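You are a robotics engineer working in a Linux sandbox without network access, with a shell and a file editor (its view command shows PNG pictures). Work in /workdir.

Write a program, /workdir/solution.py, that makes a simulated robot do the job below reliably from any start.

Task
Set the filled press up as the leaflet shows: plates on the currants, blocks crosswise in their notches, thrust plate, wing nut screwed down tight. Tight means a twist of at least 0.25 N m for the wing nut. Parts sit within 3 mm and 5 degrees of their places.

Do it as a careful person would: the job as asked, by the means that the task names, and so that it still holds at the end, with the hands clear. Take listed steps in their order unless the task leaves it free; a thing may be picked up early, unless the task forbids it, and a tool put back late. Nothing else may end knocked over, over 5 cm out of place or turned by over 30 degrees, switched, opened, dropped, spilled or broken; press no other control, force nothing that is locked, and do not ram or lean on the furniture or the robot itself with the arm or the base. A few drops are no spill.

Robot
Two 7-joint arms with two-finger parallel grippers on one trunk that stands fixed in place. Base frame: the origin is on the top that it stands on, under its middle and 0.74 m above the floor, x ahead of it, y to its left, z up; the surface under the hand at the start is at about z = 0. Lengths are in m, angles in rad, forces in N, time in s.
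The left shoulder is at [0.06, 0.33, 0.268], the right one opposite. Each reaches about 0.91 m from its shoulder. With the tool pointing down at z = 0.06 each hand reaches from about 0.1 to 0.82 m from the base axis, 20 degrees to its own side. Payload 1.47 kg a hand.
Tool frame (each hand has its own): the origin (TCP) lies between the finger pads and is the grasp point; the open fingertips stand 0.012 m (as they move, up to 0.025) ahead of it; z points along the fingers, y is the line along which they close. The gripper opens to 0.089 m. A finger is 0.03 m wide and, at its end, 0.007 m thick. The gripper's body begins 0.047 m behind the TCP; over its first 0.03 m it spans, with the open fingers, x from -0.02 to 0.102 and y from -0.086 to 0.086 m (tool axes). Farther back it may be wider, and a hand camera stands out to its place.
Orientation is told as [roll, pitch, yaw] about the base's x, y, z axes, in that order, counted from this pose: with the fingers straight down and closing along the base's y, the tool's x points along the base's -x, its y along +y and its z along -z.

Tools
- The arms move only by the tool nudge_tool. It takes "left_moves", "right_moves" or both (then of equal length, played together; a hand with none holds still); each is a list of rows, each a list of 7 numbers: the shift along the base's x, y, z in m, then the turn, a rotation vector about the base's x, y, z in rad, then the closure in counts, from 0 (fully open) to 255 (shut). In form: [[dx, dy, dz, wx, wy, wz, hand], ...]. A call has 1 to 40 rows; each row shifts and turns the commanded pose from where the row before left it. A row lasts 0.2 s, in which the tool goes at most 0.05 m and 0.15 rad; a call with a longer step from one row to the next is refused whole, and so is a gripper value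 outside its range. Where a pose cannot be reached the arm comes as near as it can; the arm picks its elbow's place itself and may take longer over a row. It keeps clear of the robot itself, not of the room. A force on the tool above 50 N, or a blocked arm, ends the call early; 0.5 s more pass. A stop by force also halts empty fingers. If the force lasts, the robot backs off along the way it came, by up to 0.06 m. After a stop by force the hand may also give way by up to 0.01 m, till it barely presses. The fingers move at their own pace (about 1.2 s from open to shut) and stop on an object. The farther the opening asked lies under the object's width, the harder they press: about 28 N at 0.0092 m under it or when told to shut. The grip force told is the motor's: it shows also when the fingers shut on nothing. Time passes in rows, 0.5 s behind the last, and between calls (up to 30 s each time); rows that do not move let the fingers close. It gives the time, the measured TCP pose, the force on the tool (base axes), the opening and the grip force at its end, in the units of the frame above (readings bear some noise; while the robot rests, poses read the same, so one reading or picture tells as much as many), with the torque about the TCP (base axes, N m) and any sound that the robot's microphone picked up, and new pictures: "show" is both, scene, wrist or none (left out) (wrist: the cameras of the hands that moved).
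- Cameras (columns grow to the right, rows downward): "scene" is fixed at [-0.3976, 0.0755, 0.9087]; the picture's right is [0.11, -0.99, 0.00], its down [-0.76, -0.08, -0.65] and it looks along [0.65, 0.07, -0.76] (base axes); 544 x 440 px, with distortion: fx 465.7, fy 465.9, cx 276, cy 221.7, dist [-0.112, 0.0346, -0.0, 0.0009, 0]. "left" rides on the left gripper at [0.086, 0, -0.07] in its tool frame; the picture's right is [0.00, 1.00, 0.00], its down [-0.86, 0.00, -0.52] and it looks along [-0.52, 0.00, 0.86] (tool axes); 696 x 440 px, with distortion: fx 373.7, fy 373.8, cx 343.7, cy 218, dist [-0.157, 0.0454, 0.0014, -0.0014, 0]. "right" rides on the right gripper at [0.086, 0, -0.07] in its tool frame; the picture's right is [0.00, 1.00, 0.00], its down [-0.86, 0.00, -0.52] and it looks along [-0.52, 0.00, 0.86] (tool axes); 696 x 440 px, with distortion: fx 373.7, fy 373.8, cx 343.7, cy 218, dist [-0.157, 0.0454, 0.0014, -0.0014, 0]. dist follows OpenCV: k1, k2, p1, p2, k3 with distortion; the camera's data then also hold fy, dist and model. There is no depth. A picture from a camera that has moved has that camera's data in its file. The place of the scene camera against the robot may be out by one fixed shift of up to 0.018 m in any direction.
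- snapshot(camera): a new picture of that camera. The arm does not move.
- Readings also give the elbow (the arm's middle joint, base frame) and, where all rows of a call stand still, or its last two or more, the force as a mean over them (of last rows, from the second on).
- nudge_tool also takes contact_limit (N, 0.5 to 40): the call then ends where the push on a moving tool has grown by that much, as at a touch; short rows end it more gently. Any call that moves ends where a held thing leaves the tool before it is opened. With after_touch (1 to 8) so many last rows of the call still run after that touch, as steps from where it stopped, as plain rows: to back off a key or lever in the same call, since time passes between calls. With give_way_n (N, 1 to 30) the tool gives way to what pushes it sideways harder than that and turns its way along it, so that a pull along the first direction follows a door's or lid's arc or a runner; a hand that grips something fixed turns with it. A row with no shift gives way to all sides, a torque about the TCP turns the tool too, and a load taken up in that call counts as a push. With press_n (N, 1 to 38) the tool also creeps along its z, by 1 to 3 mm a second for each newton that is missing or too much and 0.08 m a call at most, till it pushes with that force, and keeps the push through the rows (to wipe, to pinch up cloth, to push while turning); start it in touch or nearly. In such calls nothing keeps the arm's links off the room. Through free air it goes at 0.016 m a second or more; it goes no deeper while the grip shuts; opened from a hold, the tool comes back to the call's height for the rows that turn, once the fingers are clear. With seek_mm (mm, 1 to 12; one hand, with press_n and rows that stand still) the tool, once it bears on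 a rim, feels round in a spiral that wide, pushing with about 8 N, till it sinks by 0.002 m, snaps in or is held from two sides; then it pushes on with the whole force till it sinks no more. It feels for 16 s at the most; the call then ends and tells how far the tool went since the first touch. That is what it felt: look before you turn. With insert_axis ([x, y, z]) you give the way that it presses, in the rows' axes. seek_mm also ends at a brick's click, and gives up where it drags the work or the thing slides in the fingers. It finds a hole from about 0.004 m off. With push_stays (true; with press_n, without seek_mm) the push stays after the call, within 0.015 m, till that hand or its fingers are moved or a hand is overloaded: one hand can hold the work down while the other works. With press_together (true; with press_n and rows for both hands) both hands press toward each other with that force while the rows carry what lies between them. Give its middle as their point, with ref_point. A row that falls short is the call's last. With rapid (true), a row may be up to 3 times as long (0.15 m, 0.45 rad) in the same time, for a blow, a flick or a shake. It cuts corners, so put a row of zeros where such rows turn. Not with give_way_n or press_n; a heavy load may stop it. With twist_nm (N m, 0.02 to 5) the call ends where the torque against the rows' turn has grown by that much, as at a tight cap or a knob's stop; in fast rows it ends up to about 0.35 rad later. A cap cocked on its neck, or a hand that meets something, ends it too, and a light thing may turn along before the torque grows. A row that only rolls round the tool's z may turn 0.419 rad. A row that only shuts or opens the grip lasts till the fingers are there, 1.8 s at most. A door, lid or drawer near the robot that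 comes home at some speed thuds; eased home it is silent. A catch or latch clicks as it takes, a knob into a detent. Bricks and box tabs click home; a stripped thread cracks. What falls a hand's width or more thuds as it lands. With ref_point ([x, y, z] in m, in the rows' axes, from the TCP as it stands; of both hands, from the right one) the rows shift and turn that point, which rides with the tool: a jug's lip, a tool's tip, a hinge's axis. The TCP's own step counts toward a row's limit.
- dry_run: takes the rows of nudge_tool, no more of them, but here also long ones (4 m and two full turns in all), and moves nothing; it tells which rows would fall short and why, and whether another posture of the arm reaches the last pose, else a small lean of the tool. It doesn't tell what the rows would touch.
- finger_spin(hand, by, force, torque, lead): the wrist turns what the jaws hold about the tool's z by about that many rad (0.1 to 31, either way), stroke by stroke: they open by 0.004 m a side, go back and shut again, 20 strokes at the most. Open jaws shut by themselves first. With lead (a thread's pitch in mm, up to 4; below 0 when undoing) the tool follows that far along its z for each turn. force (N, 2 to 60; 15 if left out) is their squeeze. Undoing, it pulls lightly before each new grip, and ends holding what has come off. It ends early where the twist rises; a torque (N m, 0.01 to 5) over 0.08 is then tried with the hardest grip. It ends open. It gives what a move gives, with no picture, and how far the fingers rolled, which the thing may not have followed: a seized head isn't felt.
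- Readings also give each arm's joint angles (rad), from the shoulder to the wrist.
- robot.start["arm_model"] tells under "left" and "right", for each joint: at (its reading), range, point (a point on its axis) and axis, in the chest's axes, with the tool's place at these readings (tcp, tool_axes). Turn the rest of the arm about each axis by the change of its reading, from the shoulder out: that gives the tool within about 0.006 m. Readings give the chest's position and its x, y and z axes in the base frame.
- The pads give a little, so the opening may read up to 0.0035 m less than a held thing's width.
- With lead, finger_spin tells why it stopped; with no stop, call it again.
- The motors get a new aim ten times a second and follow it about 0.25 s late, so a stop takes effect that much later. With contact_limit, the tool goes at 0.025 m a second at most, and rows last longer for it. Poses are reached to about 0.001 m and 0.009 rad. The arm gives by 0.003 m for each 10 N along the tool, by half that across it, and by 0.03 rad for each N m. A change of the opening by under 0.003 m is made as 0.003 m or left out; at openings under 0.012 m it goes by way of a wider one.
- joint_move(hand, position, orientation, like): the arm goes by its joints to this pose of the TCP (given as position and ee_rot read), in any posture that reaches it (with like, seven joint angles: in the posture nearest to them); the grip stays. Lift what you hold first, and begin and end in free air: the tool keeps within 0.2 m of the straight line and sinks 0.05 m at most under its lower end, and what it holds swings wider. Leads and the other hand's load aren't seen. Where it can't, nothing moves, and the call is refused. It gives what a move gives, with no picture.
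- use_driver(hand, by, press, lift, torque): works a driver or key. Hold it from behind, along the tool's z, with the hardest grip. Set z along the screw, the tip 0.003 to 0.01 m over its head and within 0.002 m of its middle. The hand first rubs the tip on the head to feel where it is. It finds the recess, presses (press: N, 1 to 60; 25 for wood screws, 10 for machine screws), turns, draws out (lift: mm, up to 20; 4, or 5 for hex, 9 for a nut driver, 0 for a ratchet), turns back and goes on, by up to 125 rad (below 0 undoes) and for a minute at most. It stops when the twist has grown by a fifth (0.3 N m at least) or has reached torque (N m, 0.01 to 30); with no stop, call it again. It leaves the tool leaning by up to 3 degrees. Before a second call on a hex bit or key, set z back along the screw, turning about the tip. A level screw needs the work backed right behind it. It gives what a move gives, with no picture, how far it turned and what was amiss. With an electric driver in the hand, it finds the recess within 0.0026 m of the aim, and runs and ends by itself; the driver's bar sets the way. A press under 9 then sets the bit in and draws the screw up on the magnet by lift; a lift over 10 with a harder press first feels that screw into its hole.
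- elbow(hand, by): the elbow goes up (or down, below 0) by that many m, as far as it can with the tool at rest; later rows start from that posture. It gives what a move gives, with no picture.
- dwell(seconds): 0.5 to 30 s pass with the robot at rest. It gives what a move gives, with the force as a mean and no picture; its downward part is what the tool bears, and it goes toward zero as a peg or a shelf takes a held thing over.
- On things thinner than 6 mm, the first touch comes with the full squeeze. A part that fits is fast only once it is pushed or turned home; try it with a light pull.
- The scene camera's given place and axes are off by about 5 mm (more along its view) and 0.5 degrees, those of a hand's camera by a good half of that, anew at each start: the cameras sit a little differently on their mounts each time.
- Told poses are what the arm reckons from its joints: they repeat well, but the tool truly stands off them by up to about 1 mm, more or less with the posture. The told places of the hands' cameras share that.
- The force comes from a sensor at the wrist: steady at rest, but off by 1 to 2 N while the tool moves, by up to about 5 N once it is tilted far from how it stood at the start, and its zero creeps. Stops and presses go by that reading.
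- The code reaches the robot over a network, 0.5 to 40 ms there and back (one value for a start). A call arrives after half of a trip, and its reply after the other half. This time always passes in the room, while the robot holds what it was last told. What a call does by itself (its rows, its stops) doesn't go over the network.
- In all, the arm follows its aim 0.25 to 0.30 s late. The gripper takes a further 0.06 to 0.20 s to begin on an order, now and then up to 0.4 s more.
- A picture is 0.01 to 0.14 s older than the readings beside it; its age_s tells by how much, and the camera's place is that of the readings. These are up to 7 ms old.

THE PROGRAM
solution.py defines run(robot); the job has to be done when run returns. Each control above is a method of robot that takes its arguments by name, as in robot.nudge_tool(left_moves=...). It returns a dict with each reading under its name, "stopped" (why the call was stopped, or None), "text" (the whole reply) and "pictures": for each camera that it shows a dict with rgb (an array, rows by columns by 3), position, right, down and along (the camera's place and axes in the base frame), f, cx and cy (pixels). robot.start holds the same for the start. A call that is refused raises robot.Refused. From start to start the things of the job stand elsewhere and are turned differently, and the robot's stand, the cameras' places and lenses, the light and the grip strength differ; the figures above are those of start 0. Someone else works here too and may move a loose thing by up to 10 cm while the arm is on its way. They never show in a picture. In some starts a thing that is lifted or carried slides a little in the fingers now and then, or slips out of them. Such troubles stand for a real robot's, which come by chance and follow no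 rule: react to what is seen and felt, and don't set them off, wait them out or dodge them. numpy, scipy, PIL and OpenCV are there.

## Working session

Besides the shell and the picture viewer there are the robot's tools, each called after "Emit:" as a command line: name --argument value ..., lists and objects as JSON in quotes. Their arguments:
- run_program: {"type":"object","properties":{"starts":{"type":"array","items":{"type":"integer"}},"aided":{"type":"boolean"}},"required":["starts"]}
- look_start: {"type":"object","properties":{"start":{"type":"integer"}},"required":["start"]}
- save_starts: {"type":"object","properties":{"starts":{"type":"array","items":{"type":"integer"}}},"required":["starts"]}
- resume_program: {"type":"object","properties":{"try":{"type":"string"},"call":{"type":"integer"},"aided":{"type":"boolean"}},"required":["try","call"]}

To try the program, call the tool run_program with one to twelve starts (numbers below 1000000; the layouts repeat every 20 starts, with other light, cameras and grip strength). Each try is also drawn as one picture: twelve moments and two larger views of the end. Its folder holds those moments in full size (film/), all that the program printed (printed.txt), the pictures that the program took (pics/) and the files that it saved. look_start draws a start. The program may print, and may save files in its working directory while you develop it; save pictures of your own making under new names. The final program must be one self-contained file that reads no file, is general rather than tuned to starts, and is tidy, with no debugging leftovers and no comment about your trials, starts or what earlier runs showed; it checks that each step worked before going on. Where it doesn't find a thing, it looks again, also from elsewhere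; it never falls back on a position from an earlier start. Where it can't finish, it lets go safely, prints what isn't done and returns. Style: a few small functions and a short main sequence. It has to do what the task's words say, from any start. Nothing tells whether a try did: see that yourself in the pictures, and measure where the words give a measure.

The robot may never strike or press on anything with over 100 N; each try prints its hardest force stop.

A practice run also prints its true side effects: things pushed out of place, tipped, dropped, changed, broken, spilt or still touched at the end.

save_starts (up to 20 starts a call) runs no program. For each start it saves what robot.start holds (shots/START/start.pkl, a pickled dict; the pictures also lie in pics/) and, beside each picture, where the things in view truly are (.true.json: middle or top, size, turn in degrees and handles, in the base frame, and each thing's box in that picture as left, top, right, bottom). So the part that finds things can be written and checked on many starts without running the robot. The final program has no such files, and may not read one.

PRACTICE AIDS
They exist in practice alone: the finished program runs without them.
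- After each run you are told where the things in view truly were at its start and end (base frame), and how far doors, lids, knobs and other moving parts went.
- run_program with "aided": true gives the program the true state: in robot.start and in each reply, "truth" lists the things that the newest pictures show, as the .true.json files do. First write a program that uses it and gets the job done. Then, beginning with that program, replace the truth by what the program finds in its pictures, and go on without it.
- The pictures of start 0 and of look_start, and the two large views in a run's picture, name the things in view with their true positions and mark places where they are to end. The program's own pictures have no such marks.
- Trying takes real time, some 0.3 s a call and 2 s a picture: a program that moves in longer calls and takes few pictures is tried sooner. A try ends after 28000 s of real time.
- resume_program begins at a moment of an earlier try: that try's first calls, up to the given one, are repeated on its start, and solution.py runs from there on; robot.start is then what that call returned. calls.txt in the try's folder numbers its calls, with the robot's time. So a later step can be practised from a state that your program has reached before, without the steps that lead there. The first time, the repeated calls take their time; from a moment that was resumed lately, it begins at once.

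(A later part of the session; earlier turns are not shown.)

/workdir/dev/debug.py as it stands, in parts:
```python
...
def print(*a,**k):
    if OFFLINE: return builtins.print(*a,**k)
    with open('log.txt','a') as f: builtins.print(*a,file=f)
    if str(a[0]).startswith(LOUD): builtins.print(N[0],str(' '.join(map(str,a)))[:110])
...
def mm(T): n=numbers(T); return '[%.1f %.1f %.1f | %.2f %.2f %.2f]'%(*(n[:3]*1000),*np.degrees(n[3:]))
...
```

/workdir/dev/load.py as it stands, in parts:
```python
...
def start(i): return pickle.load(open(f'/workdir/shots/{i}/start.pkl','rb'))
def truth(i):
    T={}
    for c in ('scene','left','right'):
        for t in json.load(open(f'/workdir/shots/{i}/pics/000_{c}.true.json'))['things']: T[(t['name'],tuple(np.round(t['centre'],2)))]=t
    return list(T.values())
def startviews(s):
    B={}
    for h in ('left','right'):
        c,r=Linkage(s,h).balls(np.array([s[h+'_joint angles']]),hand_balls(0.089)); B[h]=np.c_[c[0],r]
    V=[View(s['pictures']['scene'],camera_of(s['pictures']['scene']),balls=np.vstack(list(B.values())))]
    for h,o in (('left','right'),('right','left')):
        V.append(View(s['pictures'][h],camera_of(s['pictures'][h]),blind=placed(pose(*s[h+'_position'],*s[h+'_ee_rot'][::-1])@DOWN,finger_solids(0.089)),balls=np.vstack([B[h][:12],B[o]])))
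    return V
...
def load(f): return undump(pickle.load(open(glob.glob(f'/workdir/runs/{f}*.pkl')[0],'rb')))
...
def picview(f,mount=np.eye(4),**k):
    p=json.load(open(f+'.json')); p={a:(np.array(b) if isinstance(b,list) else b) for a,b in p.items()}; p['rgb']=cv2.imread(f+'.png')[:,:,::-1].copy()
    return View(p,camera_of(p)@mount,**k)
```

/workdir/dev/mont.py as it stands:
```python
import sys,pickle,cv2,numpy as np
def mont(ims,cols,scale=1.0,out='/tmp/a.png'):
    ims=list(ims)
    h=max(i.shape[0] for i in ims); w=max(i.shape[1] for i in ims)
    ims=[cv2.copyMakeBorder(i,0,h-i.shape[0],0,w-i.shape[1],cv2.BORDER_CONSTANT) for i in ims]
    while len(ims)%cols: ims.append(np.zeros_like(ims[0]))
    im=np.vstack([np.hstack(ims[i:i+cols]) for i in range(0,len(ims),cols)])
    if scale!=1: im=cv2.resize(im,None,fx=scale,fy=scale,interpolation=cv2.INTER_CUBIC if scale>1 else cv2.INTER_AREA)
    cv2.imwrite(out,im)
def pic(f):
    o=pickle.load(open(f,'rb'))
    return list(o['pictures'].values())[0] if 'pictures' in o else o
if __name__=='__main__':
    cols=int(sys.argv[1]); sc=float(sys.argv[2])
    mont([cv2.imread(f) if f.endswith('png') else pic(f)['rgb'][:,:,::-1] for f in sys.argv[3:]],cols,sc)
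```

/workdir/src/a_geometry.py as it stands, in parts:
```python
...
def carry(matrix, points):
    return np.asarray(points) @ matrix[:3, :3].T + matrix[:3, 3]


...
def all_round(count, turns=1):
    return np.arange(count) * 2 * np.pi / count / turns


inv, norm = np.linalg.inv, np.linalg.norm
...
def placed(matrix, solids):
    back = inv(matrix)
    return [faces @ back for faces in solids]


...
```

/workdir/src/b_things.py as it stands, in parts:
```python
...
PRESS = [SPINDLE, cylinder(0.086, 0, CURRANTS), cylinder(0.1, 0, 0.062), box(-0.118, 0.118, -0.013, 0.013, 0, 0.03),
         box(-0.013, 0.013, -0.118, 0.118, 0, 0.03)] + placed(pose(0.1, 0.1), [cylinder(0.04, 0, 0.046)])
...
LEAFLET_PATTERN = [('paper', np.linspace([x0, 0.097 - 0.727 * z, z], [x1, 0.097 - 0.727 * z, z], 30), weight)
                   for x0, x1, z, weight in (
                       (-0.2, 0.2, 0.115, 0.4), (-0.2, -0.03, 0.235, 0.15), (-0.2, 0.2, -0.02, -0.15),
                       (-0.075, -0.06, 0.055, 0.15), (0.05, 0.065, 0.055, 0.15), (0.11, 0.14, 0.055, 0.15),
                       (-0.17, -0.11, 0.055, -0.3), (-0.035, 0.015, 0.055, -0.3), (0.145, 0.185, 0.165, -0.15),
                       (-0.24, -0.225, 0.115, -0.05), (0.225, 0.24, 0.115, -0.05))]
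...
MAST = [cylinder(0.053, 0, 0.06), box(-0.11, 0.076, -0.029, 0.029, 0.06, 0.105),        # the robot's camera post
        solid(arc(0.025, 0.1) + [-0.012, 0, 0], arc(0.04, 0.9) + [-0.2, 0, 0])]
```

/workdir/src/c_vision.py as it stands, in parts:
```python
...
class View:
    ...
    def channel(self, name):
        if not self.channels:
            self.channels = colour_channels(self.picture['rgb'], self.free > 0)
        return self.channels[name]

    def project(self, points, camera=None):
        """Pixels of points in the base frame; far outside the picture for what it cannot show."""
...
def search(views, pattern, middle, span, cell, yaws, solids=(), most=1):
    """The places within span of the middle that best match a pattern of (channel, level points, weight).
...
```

Emit:
run_program --starts '[14,15,16,17,18,19,24,22]'

```text
start 14: the program ran to its end; ended at 727 s after 353 calls; force stops 0; side effects: none; picture: runs/021_start14/film.png
truly, at the start (base frame, m): pressing plate middle [0.405, 0.406, 0.016], turned 90.0 degrees; pressing plate middle [0.632, 0.387, 0.016], turned 6.0 degrees; press block middle [0.575, 0.087, 0.012], turned 5.0 degrees; press block middle [0.402, -0.112, 0.012], turned -66.0 degrees; press block middle [0.229, -0.002, 0.012], turned 30.0 degrees; press block middle [0.225, 0.131, 0.012], turned -113.0 degrees; press block middle [0.491, -0.006, 0.012], turned -70.0 degrees; press block middle [0.034, -0.102, 0.012], turned 46.0 degrees; thrust plate middle [0.585, 0.601, 0.009], turned -28.0 degrees; wing nut middle [0.751, 0.542, 0.018], turned 113.0 degrees
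truly, at the end (base frame, m): pressing plate middle [0.392, 0.244, 0.14], turned 45.0 degrees; pressing plate middle [0.442, 0.195, 0.14], turned -135.0 degrees; press block middle [0.396, 0.197, 0.186], turned 136.0 degrees; press block middle [0.441, 0.197, 0.172], turned 46.0 degrees; press block middle [0.395, 0.197, 0.158], turned 135.0 degrees; press block middle [0.395, 0.242, 0.172], turned -134.0 degrees; press block middle [0.44, 0.242, 0.158], turned -44.0 degrees; press block middle [0.44, 0.243, 0.186], turned -44.0 degrees; thrust plate middle [0.418, 0.22, 0.207], turned -80.0 degrees; wing nut middle [0.417, 0.219, 0.234], turned -166.0 degrees
214 Trying again: the thrust plate was not between the fingers.
351 The press is set up and the wing nut is tight.

start 15: the program ran to its end; ended at 716 s after 341 calls; force stops 0; side effects: none; picture: runs/021_start15/film.png
truly, at the start (base frame, m): pressing plate middle [0.544, 0.433, 0.016], turned -123.0 degrees; pressing plate middle [0.588, 0.283, 0.016], turned -117.0 degrees; press block middle [0.259, 0.3, 0.012], turned 108.0 degrees; press block middle [0.253, 0.103, 0.012], turned -124.0 degrees; press block middle [0.445, -0.055, 0.012], turned 39.0 degrees; press block middle [0.119, -0.045, 0.012], turned -137.0 degrees; press block middle [0.28, -0.052, 0.012], turned 65.0 degrees; press block middle [0.237, -0.149, 0.012], turned -55.0 degrees; thrust plate middle [0.715, 0.536, 0.009], turned -69.0 degrees; wing nut middle [0.794, 0.455, 0.018], turned -119.0 degrees; juice dish middle [0.417, 0.078, 0.013], turned -135.0 degrees
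truly, at the end (base frame, m): pressing plate middle [0.441, 0.195, 0.14], turned -135.0 degrees; pressing plate middle [0.393, 0.243, 0.14], turned 45.0 degrees; press block middle [0.441, 0.242, 0.186], turned -45.0 degrees; press block middle [0.395, 0.242, 0.172], turned -135.0 degrees; press block middle [0.395, 0.197, 0.158], turned 135.0 degrees; press block middle [0.395, 0.197, 0.186], turned -45.0 degrees; press block middle [0.44, 0.242, 0.158], turned -45.0 degrees; press block middle [0.44, 0.197, 0.172], turned 45.0 degrees; thrust plate middle [0.418, 0.22, 0.207], turned -94.0 degrees; wing nut middle [0.417, 0.219, 0.234], turned -179.0 degrees
54 Trying again: the pressing plate was not between the fingers.
339 The press is set up and the wing nut is tight.

start 16: the program ran to its end; ended at 1507 s after 675 calls; force stops 0; side effects: none; picture: runs/021_start16/film.png
truly, at the start (base frame, m): pressing plate middle [0.268, 0.448, 0.016], turned 130.0 degrees; pressing plate middle [0.541, 0.371, 0.016], turned -110.0 degrees; press block middle [0.249, 0.123, 0.012], turned 80.0 degrees; press block middle [0.331, -0.048, 0.012], turned -3.0 degrees; press block middle [0.184, 0.349, 0.012], turned -97.0 degrees; press block middle [0.107, 0.19, 0.012], turned -18.0 degrees; press block middle [0.189, -0.075, 0.012], turned 77.0 degrees; press block middle [0.089, -0.167, 0.012], turned 100.0 degrees; thrust plate middle [0.566, 0.577, 0.009], turned -154.0 degrees; wing nut middle [0.674, 0.436, 0.018], turned -148.0 degrees; juice dish middle [0.346, 0.078, 0.013], turned -135.0 degrees
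truly, at the end (base frame, m): pressing plate middle [0.322, 0.243, 0.14], turned 45.0 degrees; pressing plate middle [0.371, 0.195, 0.14], turned -135.0 degrees; press block middle [0.37, 0.196, 0.172], turned -134.0 degrees; press block middle [0.324, 0.196, 0.158], turned -45.0 degrees; press block middle [0.369, 0.241, 0.186], turned -44.0 degrees; press block middle [0.324, 0.195, 0.186], turned 136.0 degrees; press block middle [0.369, 0.242, 0.158], turned 136.0 degrees; press block middle [0.324, 0.241, 0.172], turned -135.0 degrees; thrust plate middle [0.346, 0.219, 0.207], turned 159.0 degrees; wing nut middle [0.346, 0.219, 0.234], turned -171.0 degrees
111 BRING left press block  [248.9 124.8 0.0 | 80.94 0.00 0.00] [111]
138 Trying again: the press block is no longer where it was.
167 BRING left press block  [95.6 -172.0 -0.0 | 99.79 0.00 0.00] [167]
170 Trying again: the press block is no longer where it was.
176 BRING left press block  [88.9 -167.7 -0.0 | 99.84 0.00 0.00] [176]
186 SLIP press block [186] [158.6 -141.0 34.9 | 131.08 -4.74 -0.16]
186 Trying again: the press block slipped out of the fingers.
213 SLIP press block [213] [135.2 -149.9 35.1 | 117.46 0.06 8.59]
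213 Trying again: the press block slipped out of the fingers.
246 BRING right press block  [107.1 189.3 -0.0 | 162.52 0.00 0.00] [246]
253 Trying again: the press block is no longer where it was.
268 BRING left press block  [184.5 348.5 0.0 | 82.59 0.00 0.00] [268]
284 SLIP press block [284] [350.3 437.5 75.7 | -77.89 7.71 9.64]
284 Trying again: the press block slipped out of the fingers.
314 BRING right press block  [107.1 190.0 -0.0 | 162.40 0.00 0.00] [314]
350 SLIP press block [350] [344.7 -42.5 113.3 | 119.64 -0.31 -0.57]
350 Trying again: the press block slipped out of the fingers.
455 BRING left wing nut tipped [674.2 437.1 25.4 | 68.62 6.06 -178.29] [455]
494 Trying again: the wing nut was not between the fingers.
514 BRING left wing nut tipped [433.3 471.4 25.1 | -3.95 -1.39 177.01] [514]
solution.py:719: UserWarning: Gimbal lock detected. Setting third angle to zero since it is not possible to uniquely determine all angles.
  postures = np.vstack([self.linkage.guesses(path[0]) for path in paths])
547 Trying again: the wing nut was not between the fingers.
673 The press is set up and the wing nut is tight.

start 17: the program ran to its end; ended at 1511 s after 625 calls; force stops 1, the hardest at 73 N; side effects: none; picture: runs/021_start17/film.png
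truly, at the start (base frame, m): pressing plate middle [0.564, 0.108, 0.016], turned -38.0 degrees; pressing plate middle [0.691, -0.124, 0.016], turned -34.0 degrees; press block middle [0.318, 0.117, 0.012], turned 41.0 degrees; press block middle [0.247, -0.06, 0.012], turned 89.0 degrees; press block middle [0.32, -0.002, 0.012], turned -114.0 degrees; press block middle [0.25, -0.189, 0.012], turned -135.0 degrees; press block middle [0.128, 0.006, 0.012], turned -137.0 degrees; press block middle [0.114, -0.131, 0.012], turned 129.0 degrees; thrust plate middle [0.804, 0.037, 0.009], turned 14.0 degrees; wing nut middle [0.678, -0.021, 0.018], turned -1.0 degrees; juice dish middle [0.35, -0.14, 0.013], turned 180.0 degrees
truly, at the end (base frame, m): pressing plate middle [0.45, -0.005, 0.14], turned 0.0 degrees; pressing plate middle [0.45, -0.075, 0.14], turned 179.0 degrees; press block middle [0.418, -0.04, 0.158], turned 90.0 degrees; press block middle [0.482, -0.04, 0.158], turned 90.0 degrees; press block middle [0.483, -0.04, 0.186], turned -89.0 degrees; press block middle [0.451, -0.072, 0.172], turned -180.0 degrees; press block middle [0.419, -0.04, 0.186], turned -90.0 degrees; press block middle [0.45, -0.008, 0.172], turned -180.0 degrees; thrust plate middle [0.451, -0.04, 0.207], turned -21.0 degrees; wing nut middle [0.45, -0.04, 0.234], turned -18.0 degrees
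43 BRING right pressing plate  [689.3 -127.4 0.0 | -33.71 0.00 0.00] [43]
172 BRING left press block  [127.2 5.7 0.0 | 42.75 0.00 0.00] [172]
210 BRING left press block  [318.8 1.0 0.0 | -113.68 0.00 0.00] [210]
251 BRING left thrust plate  [809.4 32.8 -0.0 | 1.52 0.00 0.00] [251]
318 SLIP wing nut [318] [450.2 -40.3 262.8 | 30.06 -0.14 0.00]
318 Trying again: the wing nut slipped out of the fingers.
337 SLIP wing nut [337] [449.7 -42.7 255.0 | 171.39 -0.62 -0.46]
337 Trying again: the wing nut slipped out of the fingers.
365 SLIP wing nut [365] [451.0 -40.5 259.2 | -152.44 0.36 0.11]
365 Trying again: the wing nut slipped out of the fingers.
393 SLIP wing nut [393] [450.2 -41.7 260.6 | -149.84 0.00 0.34]
393 Trying again: the wing nut slipped out of the fingers.
421 SLIP wing nut [421] [451.4 -40.6 262.9 | 29.85 0.15 -0.40]
421 Trying again: the wing nut slipped out of the fingers.
430 BRING left wing nut tipped [449.9 -40.5 252.4 | 47.18 0.30 -179.78] [430]
441 Trying again: the left arm was stopped on its way.
442 SLIP wing nut [442] [450.7 -39.1 307.5 | -132.42 3.30 -178.91]
442 Trying again: the wing nut slipped out of the fingers.
470 SLIP wing nut [470] [449.2 -41.2 286.6 | 32.80 -0.38 -0.63]
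470 Trying again: the wing nut slipped out of the fingers.
489 SLIP wing nut [489] [448.9 -42.3 253.8 | 171.41 -0.56 -0.69]
489 Trying again: the wing nut slipped out of the fingers.
508 SLIP wing nut [508] [450.2 -39.3 259.2 | -150.25 0.01 -0.07]
508 Trying again: the wing nut slipped out of the fingers.
623 The press is set up and the wing nut is tight.

start 18: the program ran to its end; ended at 755 s after 193 calls; force stops 0; side effects: none; picture: runs/021_start18/film.png
truly, at the start (base frame, m): pressing plate middle [0.665, 0.031, 0.016], turned 114.0 degrees; pressing plate middle [0.63, -0.132, 0.016], turned 167.0 degrees; press block middle [0.324, 0.051, 0.012], turned -37.0 degrees; press block middle [0.452, 0.116, 0.012], turned 151.0 degrees; press block middle [0.217, -0.066, 0.012], turned 169.0 degrees; press block middle [0.179, 0.033, 0.012], turned 8.0 degrees; press block middle [0.225, -0.207, 0.012], turned -61.0 degrees; press block middle [0.147, -0.181, 0.012], turned -82.0 degrees; thrust plate middle [0.781, 0.203, 0.009], turned -73.0 degrees; wing nut middle [0.78, -0.129, 0.018], turned -72.0 degrees; juice dish middle [0.35, -0.14, 0.013], turned 180.0 degrees
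truly, at the end (base frame, m): pressing plate middle [0.665, 0.031, 0.016], turned 114.0 degrees; pressing plate middle [0.63, -0.132, 0.016], turned 167.0 degrees; press block middle [0.324, 0.051, 0.012], turned -37.0 degrees; press block middle [0.452, 0.116, 0.012], turned 151.0 degrees; press block middle [0.217, -0.066, 0.012], turned 169.0 degrees; press block middle [0.179, 0.033, 0.012], turned 8.0 degrees; press block middle [0.225, -0.207, 0.012], turned -61.0 degrees; press block middle [0.147, -0.181, 0.012], turned -82.0 degrees; thrust plate middle [0.781, 0.203, 0.009], turned -73.0 degrees; wing nut middle [0.78, -0.129, 0.018], turned -72.0 degrees
30 Trying again: neither hand can take the pressing plate as it lies.
36 Trying again: neither hand can take the pressing plate as it lies.
43 Trying again: neither hand can take the pressing plate as it lies.
50 Trying again: neither hand can take the pressing plate as it lies.
57 Trying again: neither hand can take the pressing plate as it lies.
64 Trying again: neither hand can take the pressing plate as it lies.
71 Trying again: neither hand can take the pressing plate as it lies.
78 Trying again: neither hand can take the pressing plate as it lies.
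85 Trying again: neither hand can take the pressing plate as it lies.
92 Trying again: neither hand can take the pressing plate as it lies.
99 Trying again: neither hand can take the pressing plate as it lies.
106 Trying again: neither hand can take the pressing plate as it lies.
113 Trying again: neither hand can take the pressing plate as it lies.
120 Trying again: neither hand can take the pressing plate as it lies.
127 Trying again: neither hand can take the pressing plate as it lies.
134 Trying again: neither hand can take the pressing plate as it lies.
141 Trying again: neither hand can take the pressing plate as it lies.
148 Trying again: neither hand can take the pressing plate as it lies.
155 Trying again: neither hand can take the pressing plate as it lies.
162 Trying again: neither hand can take the pressing plate as it lies.
169 Trying again: neither hand can take the pressing plate as it lies.
176 Trying again: neither hand can take the pressing plate as it lies.
183 Trying again: neither hand can take the pressing plate as it lies.
190 Trying again: neither hand can take the pressing plate as it lies.
190 Not done: the plates, the first layer of blocks, the second layer, the third layer, the thrust plate, setting

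start 19: the program ran to its end; ended at 949 s after 441 calls; force stops 0; side effects: none; picture: runs/021_start19/film.png
truly, at the start (base frame, m): pressing plate middle [0.512, 0.493, 0.016], turned 164.0 degrees; pressing plate middle [0.528, 0.302, 0.016], turned -148.0 degrees; press block middle [0.39, 0.404, 0.012], turned -144.0 degrees; press block middle [0.099, 0.084, 0.012], turned 135.0 degrees; press block middle [0.214, 0.299, 0.012], turned 124.0 degrees; press block middle [0.168, 0.258, 0.012], turned -41.0 degrees; press block middle [0.318, -0.013, 0.012], turned 60.0 degrees; press block middle [0.248, 0.118, 0.012], turned 156.0 degrees; thrust plate middle [0.663, 0.557, 0.009], turned 150.0 degrees; wing nut middle [0.717, 0.422, 0.018], turned 144.0 degrees; juice dish middle [0.382, 0.113, 0.013], turned -135.0 degrees
truly, at the end (base frame, m): pressing plate middle [0.357, 0.279, 0.14], turned 45.0 degrees; pressing plate middle [0.407, 0.23, 0.14], turned -135.0 degrees; press block middle [0.405, 0.232, 0.172], turned -135.0 degrees; press block middle [0.36, 0.277, 0.172], turned -135.0 degrees; press block middle [0.36, 0.232, 0.186], turned -45.0 degrees; press block middle [0.405, 0.277, 0.186], turned 135.0 degrees; press block middle [0.405, 0.277, 0.158], turned -44.0 degrees; press block middle [0.36, 0.232, 0.158], turned 135.0 degrees; thrust plate middle [0.383, 0.254, 0.207], turned 100.0 degrees; wing nut middle [0.382, 0.254, 0.234], turned -167.0 degrees
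45 BRING left pressing plate  [526.0 302.6 0.0 | -148.02 0.00 0.00] [45]
73 SLIP pressing plate [73] [577.7 320.0 72.6 | 138.12 0.87 -1.43]
73 Trying again: the pressing plate slipped out of the fingers.
208 BRING right press block  [165.8 259.4 0.0 | 138.62 0.00 0.00] [208]
238 Trying again: the press block is no longer where it was.
270 BRING left press block  [214.5 295.5 0.0 | 123.74 0.00 0.00] [270]
439 The press is set up and the wing nut is tight.

start 24: the program ran to its end; ended at 1204 s after 540 calls; force stops 0; side effects: none; picture: runs/021_start24/film.png
truly, at the start (base frame, m): pressing plate middle [0.658, -0.007, 0.016], turned -19.0 degrees; pressing plate middle [0.643, -0.126, 0.016], turned 174.0 degrees; press block middle [0.226, 0.146, 0.012], turned -105.0 degrees; press block middle [0.431, 0.18, 0.012], turned 110.0 degrees; press block middle [0.251, -0.003, 0.012], turned -130.0 degrees; press block middle [0.222, -0.281, 0.012], turned -37.0 degrees; press block middle [0.13, 0.031, 0.012], turned -168.0 degrees; press block middle [0.098, -0.197, 0.012], turned 124.0 degrees; thrust plate middle [0.801, 0.079, 0.009], turned -169.0 degrees; wing nut middle [0.841, -0.153, 0.018], turned -3.0 degrees; juice dish middle [0.35, -0.14, 0.013], turned 180.0 degrees
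truly, at the end (base frame, m): pressing plate middle [0.451, -0.075, 0.14], turned -180.0 degrees; pressing plate middle [0.45, -0.005, 0.14], turned 0.0 degrees; press block middle [0.45, -0.008, 0.172], turned -180.0 degrees; press block middle [0.418, -0.04, 0.158], turned 90.0 degrees; press block middle [0.482, -0.04, 0.158], turned -90.0 degrees; press block middle [0.451, -0.072, 0.172], turned 0.0 degrees; press block middle [0.418, -0.04, 0.186], turned -90.0 degrees; press block middle [0.482, -0.04, 0.186], turned 90.0 degrees; thrust plate middle [0.451, -0.04, 0.207], turned 97.0 degrees; wing nut middle [0.45, -0.04, 0.234], turned -18.0 degrees
53 Trying again: the pressing plate was not between the fingers.
60 BRING right pressing plate  [694.2 -119.1 -1.0 | 174.04 -0.25 0.16] [60]
191 BRING left press block  [129.8 32.5 0.0 | 11.53 0.00 0.00] [191]
229 BRING left press block  [101.8 -196.3 0.0 | 124.32 0.00 0.00] [229]
268 BRING left thrust plate  [801.3 78.9 0.0 | -2.20 0.00 0.00] [268]
309 BRING right wing nut  [838.2 -153.2 -0.0 | 177.43 0.00 0.00] [309]
358 SLIP wing nut [358] [450.5 -38.7 261.9 | 30.03 -0.13 -0.25]
358 Trying again: the wing nut slipped out of the fingers.
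377 SLIP wing nut [377] [450.3 -40.3 253.4 | 171.91 -0.42 -0.58]
377 Trying again: the wing nut slipped out of the fingers.
396 SLIP wing nut [396] [451.1 -38.6 256.5 | -155.60 0.11 -0.23]
396 Trying again: the wing nut slipped out of the fingers.
415 SLIP wing nut [415] [450.3 -41.5 260.7 | -150.32 0.17 0.61]
415 Trying again: the wing nut slipped out of the fingers.
538 The press is set up and the wing nut is tight.

start 22: the program ran to its end; ended at 762 s after 370 calls; force stops 0; side effects: none; picture: runs/021_start22/film.png
truly, at the start (base frame, m): pressing plate middle [0.431, 0.384, 0.016], turned 135.0 degrees; pressing plate middle [0.542, 0.452, 0.016], turned -14.0 degrees; press block middle [0.22, 0.17, 0.012], turned 129.0 degrees; press block middle [0.275, 0.353, 0.012], turned 64.0 degrees; press block middle [0.185, 0.062, 0.012], turned -55.0 degrees; press block middle [0.096, -0.129, 0.012], turned -5.0 degrees; press block middle [0.394, -0.088, 0.012], turned -57.0 degrees; press block middle [0.289, -0.14, 0.012], turned 119.0 degrees; thrust plate middle [0.737, 0.495, 0.009], turned -19.0 degrees; wing nut middle [0.629, 0.553, 0.018], turned -93.0 degrees; juice dish middle [0.417, 0.078, 0.013], turned -135.0 degrees
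truly, at the end (base frame, m): pressing plate middle [0.393, 0.244, 0.14], turned 45.0 degrees; pressing plate middle [0.442, 0.195, 0.14], turned -135.0 degrees; press block middle [0.395, 0.196, 0.186], turned -45.0 degrees; press block middle [0.44, 0.241, 0.186], turned 135.0 degrees; press block middle [0.394, 0.241, 0.172], turned 45.0 degrees; press block middle [0.44, 0.196, 0.172], turned 45.0 degrees; press block middle [0.44, 0.241, 0.158], turned -44.0 degrees; press block middle [0.394, 0.196, 0.158], turned 135.0 degrees; thrust plate middle [0.418, 0.219, 0.207], turned -30.0 degrees; wing nut middle [0.417, 0.219, 0.234], turned 7.0 degrees
33 SLIP pressing plate [33] [552.8 434.4 127.7 | -24.70 -2.09 1.41]
33 Trying again: the pressing plate slipped out of the fingers.
71 SLIP pressing plate [71] [433.9 384.7 34.5 | 134.99 -0.17 -0.11]
71 Trying again: the pressing plate slipped out of the fingers.
368 The press is set up and the wing nut is tight.
```

```bash
cd /workdir; sed -n '/TAKE wing nut/,$p' runs/021_start17/log.txt | head -48 | cut -c1-230; echo ======; grep -h "turned in\|caught\|twist\|  nut" runs/021_start1[4569]/log.txt runs/021_start2*/log.txt | cut -c1-150; echo =====; head -12 runs/021_start18/log.txt | cut -c1-250
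```

```text
TAKE wing nut [298] 1 1
  seen True [679.1 -21.4 -0.0 | 178.40 0.00 0.00] was off by [-1.3 0.4 -0.0 | -0.15 0.00 0.00]
  closed False 0.032 0.032
  held [0.6 -0.0 -32.0 | -0.19 -0.90 -0.01] share 0.63
  held [0.3 0.2 -31.7 | -0.04 -1.02 0.00] share 0.60
  held [-0.8 0.2 -31.1 | -0.31 -0.14 0.00] share 0.66
  drift 0.89 [-0.4 -0.1 0.4 | -0.07 0.00 0.00]
  down True [-0.7 0.2 -1.3 | 0.05 0.15 0.00] [ 0.9 -0.5 -2.3] [0.02 0.   0.01] [315]
  turned in False [1.3 0.5 227.1 | -150.23 0.38 0.00] [-0.04  0.01  0.05] [316]
  caught False [1.2 0.5 227.1 | -150.06 0.15 0.18] [-1.4 -2.7 -7. ] [317]
SLIP wing nut [318] [450.2 -40.3 262.8 | 30.06 -0.14 0.00]
   call 318 nudge_tool stopped: stopped in row 4 (left hand): the held thing left the tool; the commanded pose is now the measured one
Trying again: the wing nut slipped out of the fingers.
  hunted 2504 [('0.62', '[450.2 -40.9 225.3 | 30.37 -0.34 -0.65]'), ('0.60', '[450.2 -40.8 225.3 | -149.62 0.42 0.66]'), ('0.62', '[450.2 -40.8 225.3 | 30.39 -0.49 -0.60]')]
  examined ['[450.2 -40.9 225.3 | 30.37 -0.34 -0.65]']
TAKE wing nut [327] 1 1
  seen True [449.0 -41.1 226.6 | 29.94 0.48 -0.11] was off by [-1.1 0.4 1.3 | -0.42 0.83 0.53]
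  closed False 0.032 0.032
  held [0.1 0.4 -30.6 | 0.24 -1.19 -0.01] share 0.72
SLIP wing nut [337] [449.7 -42.7 255.0 | 171.39 -0.62 -0.46]
   call 337 nudge_tool stopped: stopped in row 22 (left hand): the held thing left the tool; the commanded pose is now the measured one
Trying again: the wing nut slipped out of the fingers.
  hunted 3294 [('0.45', '[450.0 -40.7 252.9 | -148.98 -3.75 178.85]'), ('0.53', '[450.0 -40.6 252.9 | -97.21 2.05 -175.42]'), ('0.49', '[450.0 -40.6 252.7 | -89.12 2.22 -175.81]')]
  examined []
  hunted 1952 [('0.57', '[449.7 -40.7 225.9 | 143.67 -0.04 0.31]'), ('0.58', '[449.7 -40.7 225.9 | -36.34 -0.00 -0.40]'), ('0.58', '[449.7 -40.7 225.9 | -36.27 0.03 -0.34]')]
  examined ['[449.7 -40.7 225.9 | -36.34 -0.00 -0.40]']
TAKE wing nut [355] 1 1
  seen True [450.2 -41.3 226.5 | -36.32 0.04 -0.20] was off by [0.7 -0.1 0.5 | 0.02 0.05 0.20]
  closed False 0.032 0.032
  held [0.3 0.2 -31.3 | 0.14 -0.33 -0.00] share 0.72
SLIP wing nut [365] [451.0 -40.5 259.2 | -152.44 0.36 0.11]
   call 365 nudge_tool stopped: stopped in row 11 (left hand): the held thing left the tool; the commanded pose is now the measured one
Trying again: the wing nut slipped out of the fingers.
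  hunted 3076 [('0.46', '[449.9 -40.7 253.1 | -46.07 0.76 179.98]'), ('0.43', '[450.0 -40.7 252.7 | 3.38 -0.00 175.29]'), ('0.42', '[450.0 -40.7 252.9 | 12.59 -1.11 175.83]')]
  examined []
  hunted 1781 [('0.61', '[449.7 -40.8 226.2 | -178.63 -0.16 0.33]'), ('0.61', '[449.8 -40.8 226.2 | 1.35 0.13 -0.40]'), ('0.61', '[449.8 -40.8 226.2 | -178.61 -0.15 0.32]')]
  examined ['[449.7 -40.8 226.2 | -178.63 -0.16 0.33]']
TAKE wing nut [383] 1 1
  seen True [451.2 -40.9 226.6 | -178.54 1.22 -0.04] was off by [-1.4 0.2 0.4 | 0.09 1.38 -0.37]
  closed False 0.032 0.032
  held [1.6 0.0 -31.0 | 0.12 -2.40 -0.01] share 0.74
SLIP wing nut [393] [450.2 -41.7 260.6 | -149.84 0.00 0.34]
   call 393 nudge_tool stopped: stopped in row 6 (left hand): the held thing left the tool; the commanded pose is now the measured one
Trying again: the wing nut slipped out of the fingers.
  hunted 2562 [('0.59', '[450.6 -41.2 226.4 | -166.64 0.76 1.38]'), ('0.59', '[450.6 -41.2 226.4 | -166.61 0.78 1.36]'), ('0.58', '[450.6 -41.2 226.4 | -166.60 0.79 1.33]')]
  examined ['[450.6 -41.2 226.4 | -166.61 0.78 1.36]']
TAKE wing nut [402] 1 1
  seen True [448.9 -41.1 226.9 | -167.52 -0.92 0.79] was off by [1.6 -0.5 0.6 | -0.87 -1.71 -0.56]
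======
  turned in False [0.8 0.4 227.4 | -165.39 0.25 0.04] [-0.08  0.06  0.05] [264]
  caught True [0.8 0.3 227.4 | -165.45 0.14 0.15] [ 0.3 -3.2 -1.4] [265]
  nut [1.3 0.2 227.4 | 9.96 -0.29 -0.30] 0.83 [271]
  twist -0.01 0.64 5 [348]
  nut [-0.2 0.5 215.9 | 148.96 0.24 1.03] 0.82 [351]
  turned in False [0.7 -0.4 226.2 | -165.26 0.07 -0.27] [-0.14 -0.01  0.06] [253]
  caught True [0.8 -0.4 226.2 | -165.37 0.18 -0.27] [ 1.  -0.5 -2.5] [254]
  nut [1.0 0.1 227.2 | 16.89 -0.28 0.36] 0.90 [260]
  twist 0.02 0.58 4 [336]
  nut [-0.3 0.3 215.6 | 135.73 0.22 1.03] 0.82 [339]
  turned in False [0.2 0.0 225.9 | -165.29 -0.13 -0.50] [0.12 0.15 0.05] [585]
  caught True [0.2 0.1 225.9 | -165.40 -0.13 -0.50] [ 2.2 -1.  -2.1] [586]
  nut [0.9 0.4 227.5 | 15.48 0.44 0.27] 0.87 [592]
  twist 0.02 0.59 6 [670]
  nut [0.4 -0.0 214.8 | 144.88 1.84 0.31] 0.86 [673]
  turned in False [0.0 -0.4 226.4 | -164.79 -0.09 -0.53] [-0.01  0.    0.03] [352]
  caught True [0.0 -0.4 226.5 | -164.68 -0.09 -0.53] [ 0.5 -0.2 -3.5] [353]
  nut [0.8 0.1 227.2 | 15.55 -0.20 0.01] 0.90 [359]
  twist -0.01 0.58 5 [436]
  nut [-0.3 0.7 215.6 | 148.38 -0.24 0.05] 0.87 [439]
  turned in False [0.1 0.2 227.0 | -164.88 0.20 -0.22] [0.04 0.04 0.01] [279]
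  caught True [0.1 0.2 227.1 | -164.88 0.20 -0.22] [ 0.4 -0.5 -3.3] [280]
  nut [0.7 0.3 227.4 | 15.23 -0.74 -0.10] 0.87 [286]
  twist -0.02 0.66 7 [365]
  nut [0.0 0.4 215.8 | 130.06 0.91 -0.44] 0.69 [368]
  turned in False [0.6 -0.1 226.8 | -150.18 0.16 -0.02] [-0.05  0.04  0.06] [356]
  caught False [0.7 -0.2 226.8 | -150.24 0.27 0.10] [ 0.2 -3.2 -6.6] [357]
  turned in False [-0.0 -0.4 225.8 | -150.34 0.16 0.06] [-0.08  0.06  0.06] [450]
  caught True [0.1 -0.4 225.8 | -150.35 0.28 0.17] [-0.2  1.4 -4.6] [451]
  nut [1.0 0.7 227.3 | 31.76 -0.55 -0.05] 0.89 [457]
  twist 0.02 0.61 6 [535]
  nut [0.4 0.4 215.5 | 162.05 1.23 0.79] 0.87 [538]
=====
furniture 0.76512426 0.719882
furniture 0.7557064 0.7185855
furniture 0.7771517 0.648493
wall 0.37913063 [-410.0 165.0 0.0 | -90.00 0.00 0.00]
press 0.95 [450.0 -40.0 0.0 | 179.74 0.00 0.00] mount [1.9 0.1 -1.7 | 0.15 0.14 -0.13]
survey ['block', 'block', 'block', 'block', 'block', 'block', 'plate']
TAKE pressing plate [30] 1 0
Trying again: neither hand can take the pressing plate as it lies.
  hunted 4794 [('0.00', '[588.1 -83.8 52.4 | 154.02 -18.66 5.81]'), ('0.14', '[566.5 -111.5 2.3 | -15.91 2.38 4.10]'), ('0.05', '[615.4 -140.2 33.2 | -7.16 2.76 177.97]')]
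  examined ['[631.4 -130.9 0.0 | 166.46 0.00 0.00]']
TAKE pressing plate [36] 1 0
Trying again: neither hand can take the pressing plate as it lies.
```

```bash
cd /workdir && sed -n '/TAKE wing nut/,$p' runs/021_start16/log.txt | head -60 | cut -c1-230; grep -n "wing\|g nut" runs/021_start16/log.txt | head -3; sed -n 305,320p runs/021_start17/calls.txt | cut -c1-200
```

```text
TAKE wing nut [455] 1 0
BRING left wing nut tipped [674.2 437.1 25.4 | 68.62 6.06 -178.29] [455]
  seen True [673.5 435.4 26.3 | 68.58 4.96 -179.68] was off by [-1.9 0.0 -0.7 | 0.00 1.11 -1.38]
  closed False 0.0319 0.032
  held [-0.3 0.0 -10.7 | 180.00 0.84 -180.00] share 0.48
  held [-0.1 -0.0 -10.2 | 180.00 6.56 -179.99] share 0.34
  held [-0.3 0.0 -10.7 | 180.00 0.84 -180.00] share 0.00
  closed False 0.0 0.008
Trying again: the wing nut was not between the fingers.
  held [1.4 0.1 -11.6 | -180.00 7.83 -179.99] share 0.42
  put aside [417.8 484.9 27.6 | 49.70 1.79 139.12] 0.36
  hunted 1752 [('0.64', '[433.2 471.4 25.2 | 25.96 -0.11 175.24]'), ('0.62', '[433.3 471.4 25.2 | -142.28 -2.94 -176.34]'), ('0.61', '[433.3 471.4 25.2 | 60.42 2.78 176.31]')]
  examined ['[433.3 471.4 25.1 | -3.95 -1.39 177.01]']
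TAKE wing nut [514] 1 0
BRING left wing nut tipped [433.3 471.4 25.1 | -3.95 -1.39 177.01] [514]
  seen True [433.5 471.3 26.0 | -3.98 -1.93 177.65] was off by [0.2 0.2 -0.9 | 0.06 0.54 0.64]
  closed False 0.0319 0.032
  held [2.8 -0.7 -15.0 | -180.00 -1.22 -180.00] share 0.33
  held [0.6 0.4 -12.2 | 180.00 4.20 -180.00] share 0.37
  held [-0.0 0.0 -11.0 | 180.00 0.00 180.00] share 0.00
  closed False 0.0 0.008
Trying again: the wing nut was not between the fingers.
  held [1.7 0.5 -14.0 | 180.00 -1.90 180.00] share 0.42
  put aside [420.0 478.8 26.6 | 61.46 -1.63 139.89] 0.09
  hunted 1124 [('0.32', '[357.4 331.4 54.3 | 154.89 -14.68 3.38]'), ('0.29', '[443.6 295.2 65.3 | -57.01 -0.44 96.03]'), ('0.31', '[437.2 299.5 68.4 | -67.28 -0.41 92.24]')]
  examined ['[434.5 468.8 -0.0 | 86.87 0.00 0.00]']
TAKE wing nut [567] 1 1
  seen True [434.7 467.9 -0.0 | 87.18 0.00 0.00] was off by [-0.9 -0.2 0.0 | 0.31 0.00 0.00]
  closed False 0.0319 0.032
  held [0.2 -0.1 -31.9 | -0.03 -0.35 0.01] share 0.76
  held [1.2 -0.1 -32.2 | -0.29 -1.60 0.01] share 0.71
  held [1.3 -0.1 -32.2 | -0.35 -1.62 0.02] share 0.68
  drift 0.83 [-0.2 -0.4 0.5 | 0.02 0.00 0.00]
  down True [0.3 -0.0 -2.9 | -0.34 -0.36 -0.39] [ 0.4 -0.2 -3.4] [ 0.01 -0.04  0.01] [584]
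  turned in False [0.2 0.0 225.9 | -165.29 -0.13 -0.50] [0.12 0.15 0.05] [585]
  caught True [0.2 0.1 225.9 | -165.40 -0.13 -0.50] [ 2.2 -1.  -2.1] [586]
  drift 0.86 [0.0 0.1 0.6 | 0.03 0.00 0.00]
  lies [0.6 0.2 226.4 | -164.56 -0.51 -0.28] share 0.89 [346.5 218.7 226.4 | 60.49 -0.51 -0.28]
  nut [0.9 0.4 227.5 | 15.48 0.44 0.27] 0.87 [592]
   call 663 nudge_tool stopped: stopped in row 9 (left hand): the torque grew by the amount asked; the commanded pose is now the measured one
  twist 0.02 0.59 6 [670]
  nut [0.4 -0.0 214.8 | 144.88 1.84 0.31] 0.86 [673]
The press is set up and the wing nut is tight.
4:survey ['block', 'block', 'block', 'block', 'block', 'block', 'g nut', 'plate', 'plate', 'plate', 'plate']
173:TAKE wing nut [455] 1 0
174:BRING left wing nut tipped [674.2 437.1 25.4 | 68.62 6.06 -178.29] [455]
305 590.6 s nudge_tool
306 592.0 s nudge_tool
307 593.4 s nudge_tool
308 594.1 s nudge_tool
309 602.6 s nudge_tool
310 603.4 s nudge_tool
311 604.5 s nudge_tool
312 605.3 s nudge_tool
313 606.3 s nudge_tool
314 607.0 s nudge_tool
315 610.9 s nudge_tool
316 616.2 s nudge_tool
317 619.4 s nudge_tool
318 620.8 s nudge_tool
319 622.8 s nudge_tool
320 627.8 s joint_move
```

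```bash
cd /workdir && sed -n 160,173p runs/021_start16/log.txt | cut -c1-200; grep -h "furniture\|wall" runs/02[01]_start*/log.txt | cut -c1-60 | paste -sd' ' | fold -w 220; ls runs/021_start18/pics/*.png | head -14; python3 dev/mont.py 3 0.6 $(ls runs/021_start18/pics/*.png | head -12)
```

```text
  held [-0.8 -0.1 -32.7 | 0.01 -0.38 0.01] share 0.84
  drift 0.91 [0.3 0.3 0.4 | 0.06 0.00 0.00]
  down True [0.3 0.0 -0.1 | 0.21 -0.55 0.01] [-0.1  0.2 -2.5] [-0.03  0.    0.02] [412]
  drift 0.93 [-0.2 -0.1 0.5 | -0.05 0.00 0.00]
  lies [-0.6 -0.2 198.7 | -119.46 2.25 0.68] share 0.82 [347.1 219.8 198.7 | 105.60 2.25 0.68]
  hunted 902 [('0.20', '[337.2 138.6 74.6 | -48.18 22.83 104.76]'), ('0.25', '[335.8 114.3 33.4 | 33.04 15.47 15.85]'), ('0.24', '[354.4 110.2 73.3 | -45.04 -31.50 28.37]')]
  examined []
  hunted 1295 [('0.29', '[295.8 89.1 60.4 | 116.26 32.18 14.21]'), ('0.21', '[330.0 101.0 75.1 | -53.65 -23.81 164.36]'), ('0.25', '[277.5 112.3 75.3 | 141.59 -1.56 113.81]')]
  examined []
  hunted 711 [('0.33', '[365.7 107.9 75.9 | 147.81 41.46 155.82]'), ('0.30', '[290.7 120.8 48.2 | 6.92 17.52 12.81]'), ('0.00', '[294.6 132.1 41.9 | 169.96 -5.35 -14.67]')]
  examined []
  hunted 3307 [('0.74', '[674.1 436.6 25.7 | -94.00 -4.36 177.39]'), ('0.74', '[674.2 437.1 25.4 | 68.62 6.06 -178.29]'), ('0.74', '[674.1 437.0 25.5 | -81.15 -4.55 176.42]')]
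  examined ['[674.2 437.1 25.4 | 68.62 6.06 -178.29]']
TAKE wing nut [455] 1 0
furniture 0.7385149 1.0598612 wall 0.8292806 [209.3 427.1 0.0 | -45.00 0.00 0.00] furniture 0.6969106 1.1520138 wall 0.82067835 [289.2 432.0 0.0 | -45.00 0.00 0.00] furniture 0.68079466 1.2154675 wall 0.84220165 [296.3 4
33.5 0.0 | -45.00 0.00 0.00] furniture 0.7541878 1.2120211 wall 0.80685794 [147.8 436.3 0.0 | -45.00 0.00 0.00] furniture 0.6708758 1.1038961 wall 0.90807354 [170.7 431.6 0.0 | -44.00 0.00 0.00] furniture 0.71725667 1.28
7971 wall 0.86807567 [159.1 429.2 0.0 | -45.00 0.00 0.00] furniture 0.7652071 1.2306697 wall 0.9125909 [49.7 435.8 0.0 | -44.00 0.00 0.00] furniture 0.7365488 1.1718984 wall 0.66306764 [174.0 434.0 0.0 | 0.00 0.00 0.00] 
furniture 0.70699906 1.1963533 wall 0.8118802 [297.9 433.8 0.0 | -44.00 0.00 0.00] furniture 0.7803646 1.2535243 wall 0.84846306 [220.6 434.2 0.0 | -45.00 0.00 0.00] furniture 0.7414228 1.1949689 wall 0.84727407 [158.9 4
30.0 0.0 | -46.00 0.00 0.00] furniture 0.7056635 1.1967721 wall 0.8476947 [227.7 427.1 0.0 | -45.00 0.00 0.00] furniture 0.64568865 1.2002338 wall 0.8041039 [223.0 432.5 0.0 | -44.00 0.00 0.00] furniture 0.80126256 1.138
8404 wall 0.62245226 [270.0 437.0 0.0 | 0.00 0.00 0.00] furniture 0.76512426 0.719882 furniture 0.7557064 0.7185855 furniture 0.7771517 0.648493 wall 0.37913063 [-410.0 165.0 0.0 | -90.00 0.00 0.00] furniture 0.75799346 
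1.1563356 wall 0.90395117 [248.2 432.0 0.0 | -45.00 0.00 0.00] furniture 0.6707972 1.1879393 wall 0.8757077 [287.1 429.9 0.0 | -45.00 0.00 0.00] furniture 0.79283744 1.2125784 wall 0.6789382 [124.0 432.0 0.0 | 0.00 0.00 
0.00]
runs/021_start18/pics/000_left.png
runs/021_start18/pics/000_right.png
runs/021_start18/pics/000_scene.png
runs/021_start18/pics/002_left.png
runs/021_start18/pics/005_right.png
runs/021_start18/pics/007_left.png
runs/021_start18/pics/010_right.png
runs/021_start18/pics/013_left.png
runs/021_start18/pics/015_right.png
runs/021_start18/pics/018_left.png
runs/021_start18/pics/020_right.png
runs/021_start18/pics/026_left.png
runs/021_start18/pics/028_left.png
runs/021_start18/pics/031_left.png
```

View /tmp/a.png

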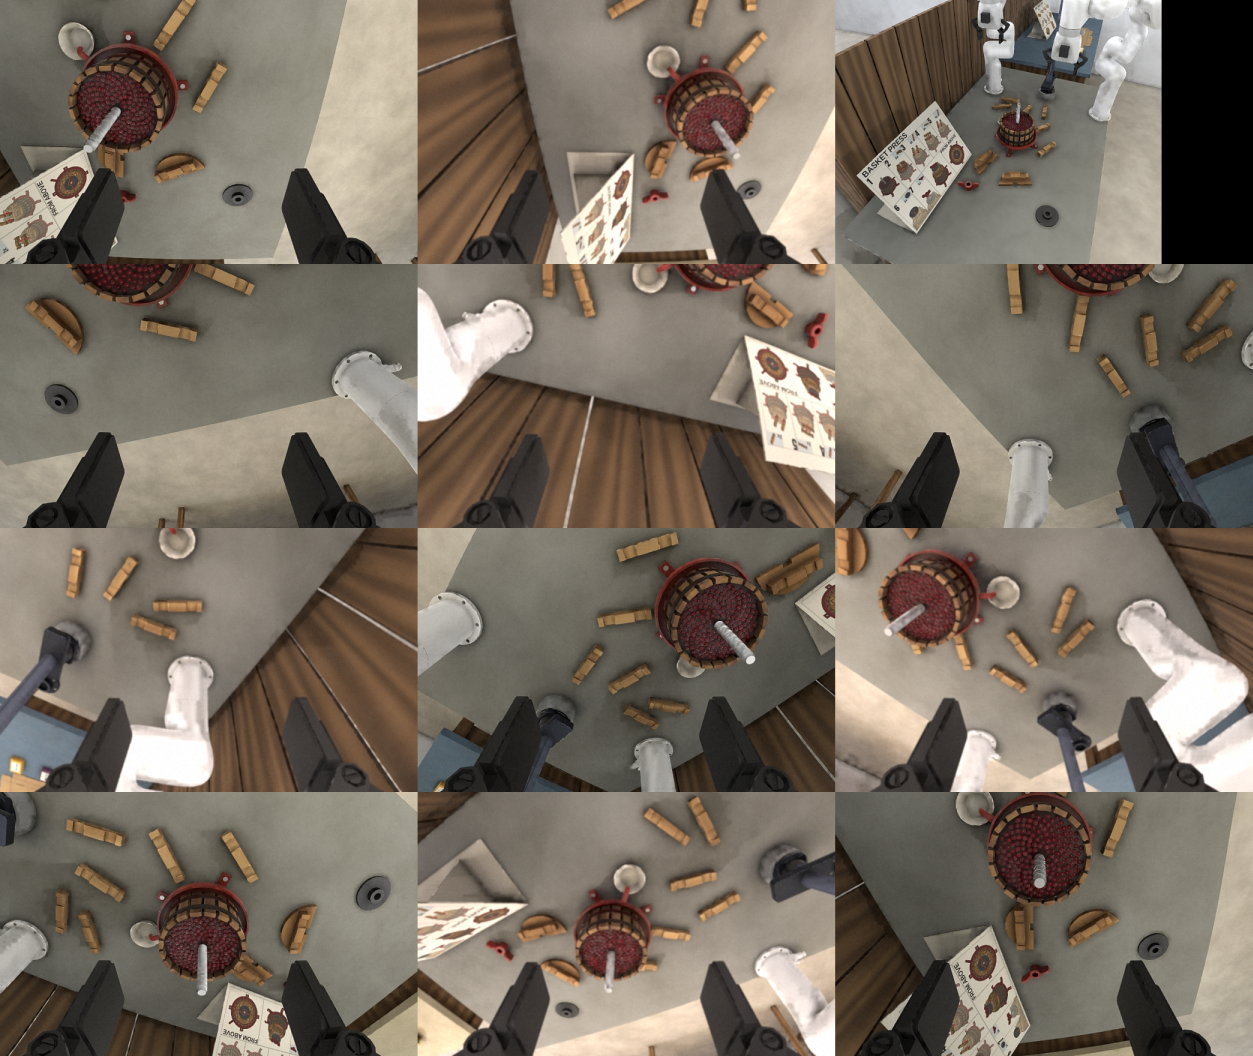

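```bash
cd /workdir && cat > /tmp/t9.py <<'E'
exec(open('/workdir/dev/load.py').read())
s=start(18); V=startviews(s); b=load('021_start18/0030'); print([ (t['centre'],t['yaw'],t['size']) for t in truth(18) if t['name']=='leaflet'])
L=pickle.load(open('/workdir/dev/world18.pkl','rb'))[1]; print(mm(L))
more=[picview('/workdir/runs/021_start18/pics/'+n) for n in ('002_left','005_right','007_left','010_right')]
for name,vs in [('scene',V[:1]),('left',V[1:2]),('right',V[2:3]),('start',V),('all',V+more)]:
    print(name,[('%.2f'%a,mm(p)) for a,p in search(vs,LEAFLET_PATTERN,(0.5,0),0.75,0.008,all_round(90),MAST+placed(b.press,PRESS),2)])
ims=[]
for v in V+more[1:2]:
    im=cv2.cvtColor(np.uint8(np.clip(v.channel('paper')*190+64,0,255)),cv2.COLOR_GRAY2BGR)
    for ch,P,w in LEAFLET_PATTERN:
        for q in v.project(carry(L,P)): cv2.circle(im,tuple(q.round().astype(int)),2,(0,255,0) if w>0 else (0,0,255),-1)
    ims.append(im)
mont(ims,2,0.9)
for i in range(20):
    V=startviews(start(i)); P,L=pickle.load(open(f'/workdir/dev/world{i}.pkl','rb'))
    print(i,mm(inv(P)@L),[(t['centre'],t['yaw']) for t in truth(i) if t['name']=='leaflet'][:1],V[0].camera[:3,3])
E
python3 /tmp/t9.py 2>&1 | cut -c1-200
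```

```text
[]
[828.0 -296.0 0.0 | 0.00 0.00 0.00]
scene [('1.26', '[812.0 -304.0 0.0 | -4.00 0.00 0.00]'), ('1.14', '[828.0 -272.0 0.0 | 0.00 0.00 0.00]')]
left [('0.94', '[612.0 -288.0 0.0 | -60.00 0.00 0.00]'), ('0.74', '[804.0 -392.0 0.0 | 128.00 0.00 0.00]')]
right [('0.57', '[612.0 48.0 0.0 | 180.00 0.00 0.00]'), ('0.56', '[588.0 8.0 0.0 | -172.00 0.00 0.00]')]
start [('0.86', '[828.0 -296.0 0.0 | 0.00 0.00 0.00]'), ('0.66', '[804.0 -280.0 0.0 | -4.00 0.00 0.00]')]
all [('0.80', '[1108.0 480.0 0.0 | 16.00 0.00 0.00]'), ('0.75', '[-68.0 -408.0 0.0 | -156.00 0.00 0.00]')]
0 [-244.7 261.6 0.0 | 179.00 0.00 0.00] [] [-0.3976  0.0755  0.9087]
1 [-219.2 270.1 0.0 | -173.00 0.00 0.00] [] [-0.2381 -0.1252  0.8461]
2 [-283.5 255.3 0.0 | -177.00 0.00 0.00] [] [0.6212 0.935  0.8791]
3 [-360.6 268.7 0.0 | 175.00 0.00 0.00] [] [0.6637 1.4384 1.5278]
4 [-266.0 272.0 0.0 | -180.00 0.00 0.00] [] [1.7404 0.7101 1.0645]
5 [-362.7 255.3 0.0 | 175.00 0.00 0.00] [] [0.6367 1.4136 0.99  ]
6 [-379.7 227.0 0.0 | 175.00 0.00 0.00] [] [0.8275 1.3279 0.9041]
7 [-250.0 304.0 0.0 | 176.00 0.00 0.00] [([0.709, -0.347, 0.133], -177.0)] [1.3238 0.4667 1.0971]
8 [-253.1 297.0 0.0 | -177.00 0.00 0.00] [] [0.4369 1.1481 0.7607]
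9 [-291.3 270.1 0.0 | 179.00 0.00 0.00] [] [0.5038 0.8721 0.9357]
10 [-187.4 272.2 0.0 | 179.00 0.00 0.00] [] [0.8148 1.3045 0.9815]
11 [-258.1 266.6 0.0 | 167.00 0.00 0.00] [([0.714, 0.142, 0.133], -146.0)] [0.6844 1.19   0.8848]
12 [-327.4 283.5 0.0 | 179.00 0.00 0.00] [] [0.7501 0.916  0.7784]
13 [-266.6 272.2 0.0 | 175.00 0.00 0.00] [] [0.7549 0.7941 0.8972]
14 [-357.1 245.4 0.0 | 175.00 0.00 0.00] [] [0.7331 1.1955 1.1447]
15 [-266.6 283.5 0.0 | -173.00 0.00 0.00] [] [0.6739 1.2422 1.0326]
16 [-312.5 250.3 0.0 | -177.00 0.00 0.00] [] [0.4163 1.0856 0.8441]
17 [-202.0 285.0 0.0 | -180.00 0.00 0.00] [] [0.9938 0.366  0.8888]
18 [-378.0 251.0 0.0 | -180.00 0.00 0.00] [] [1.2667 0.2075 0.8289]
19 [-328.8 304.8 0.0 | 171.00 0.00 0.00] [] [0.8511 1.5937 1.3758]
```

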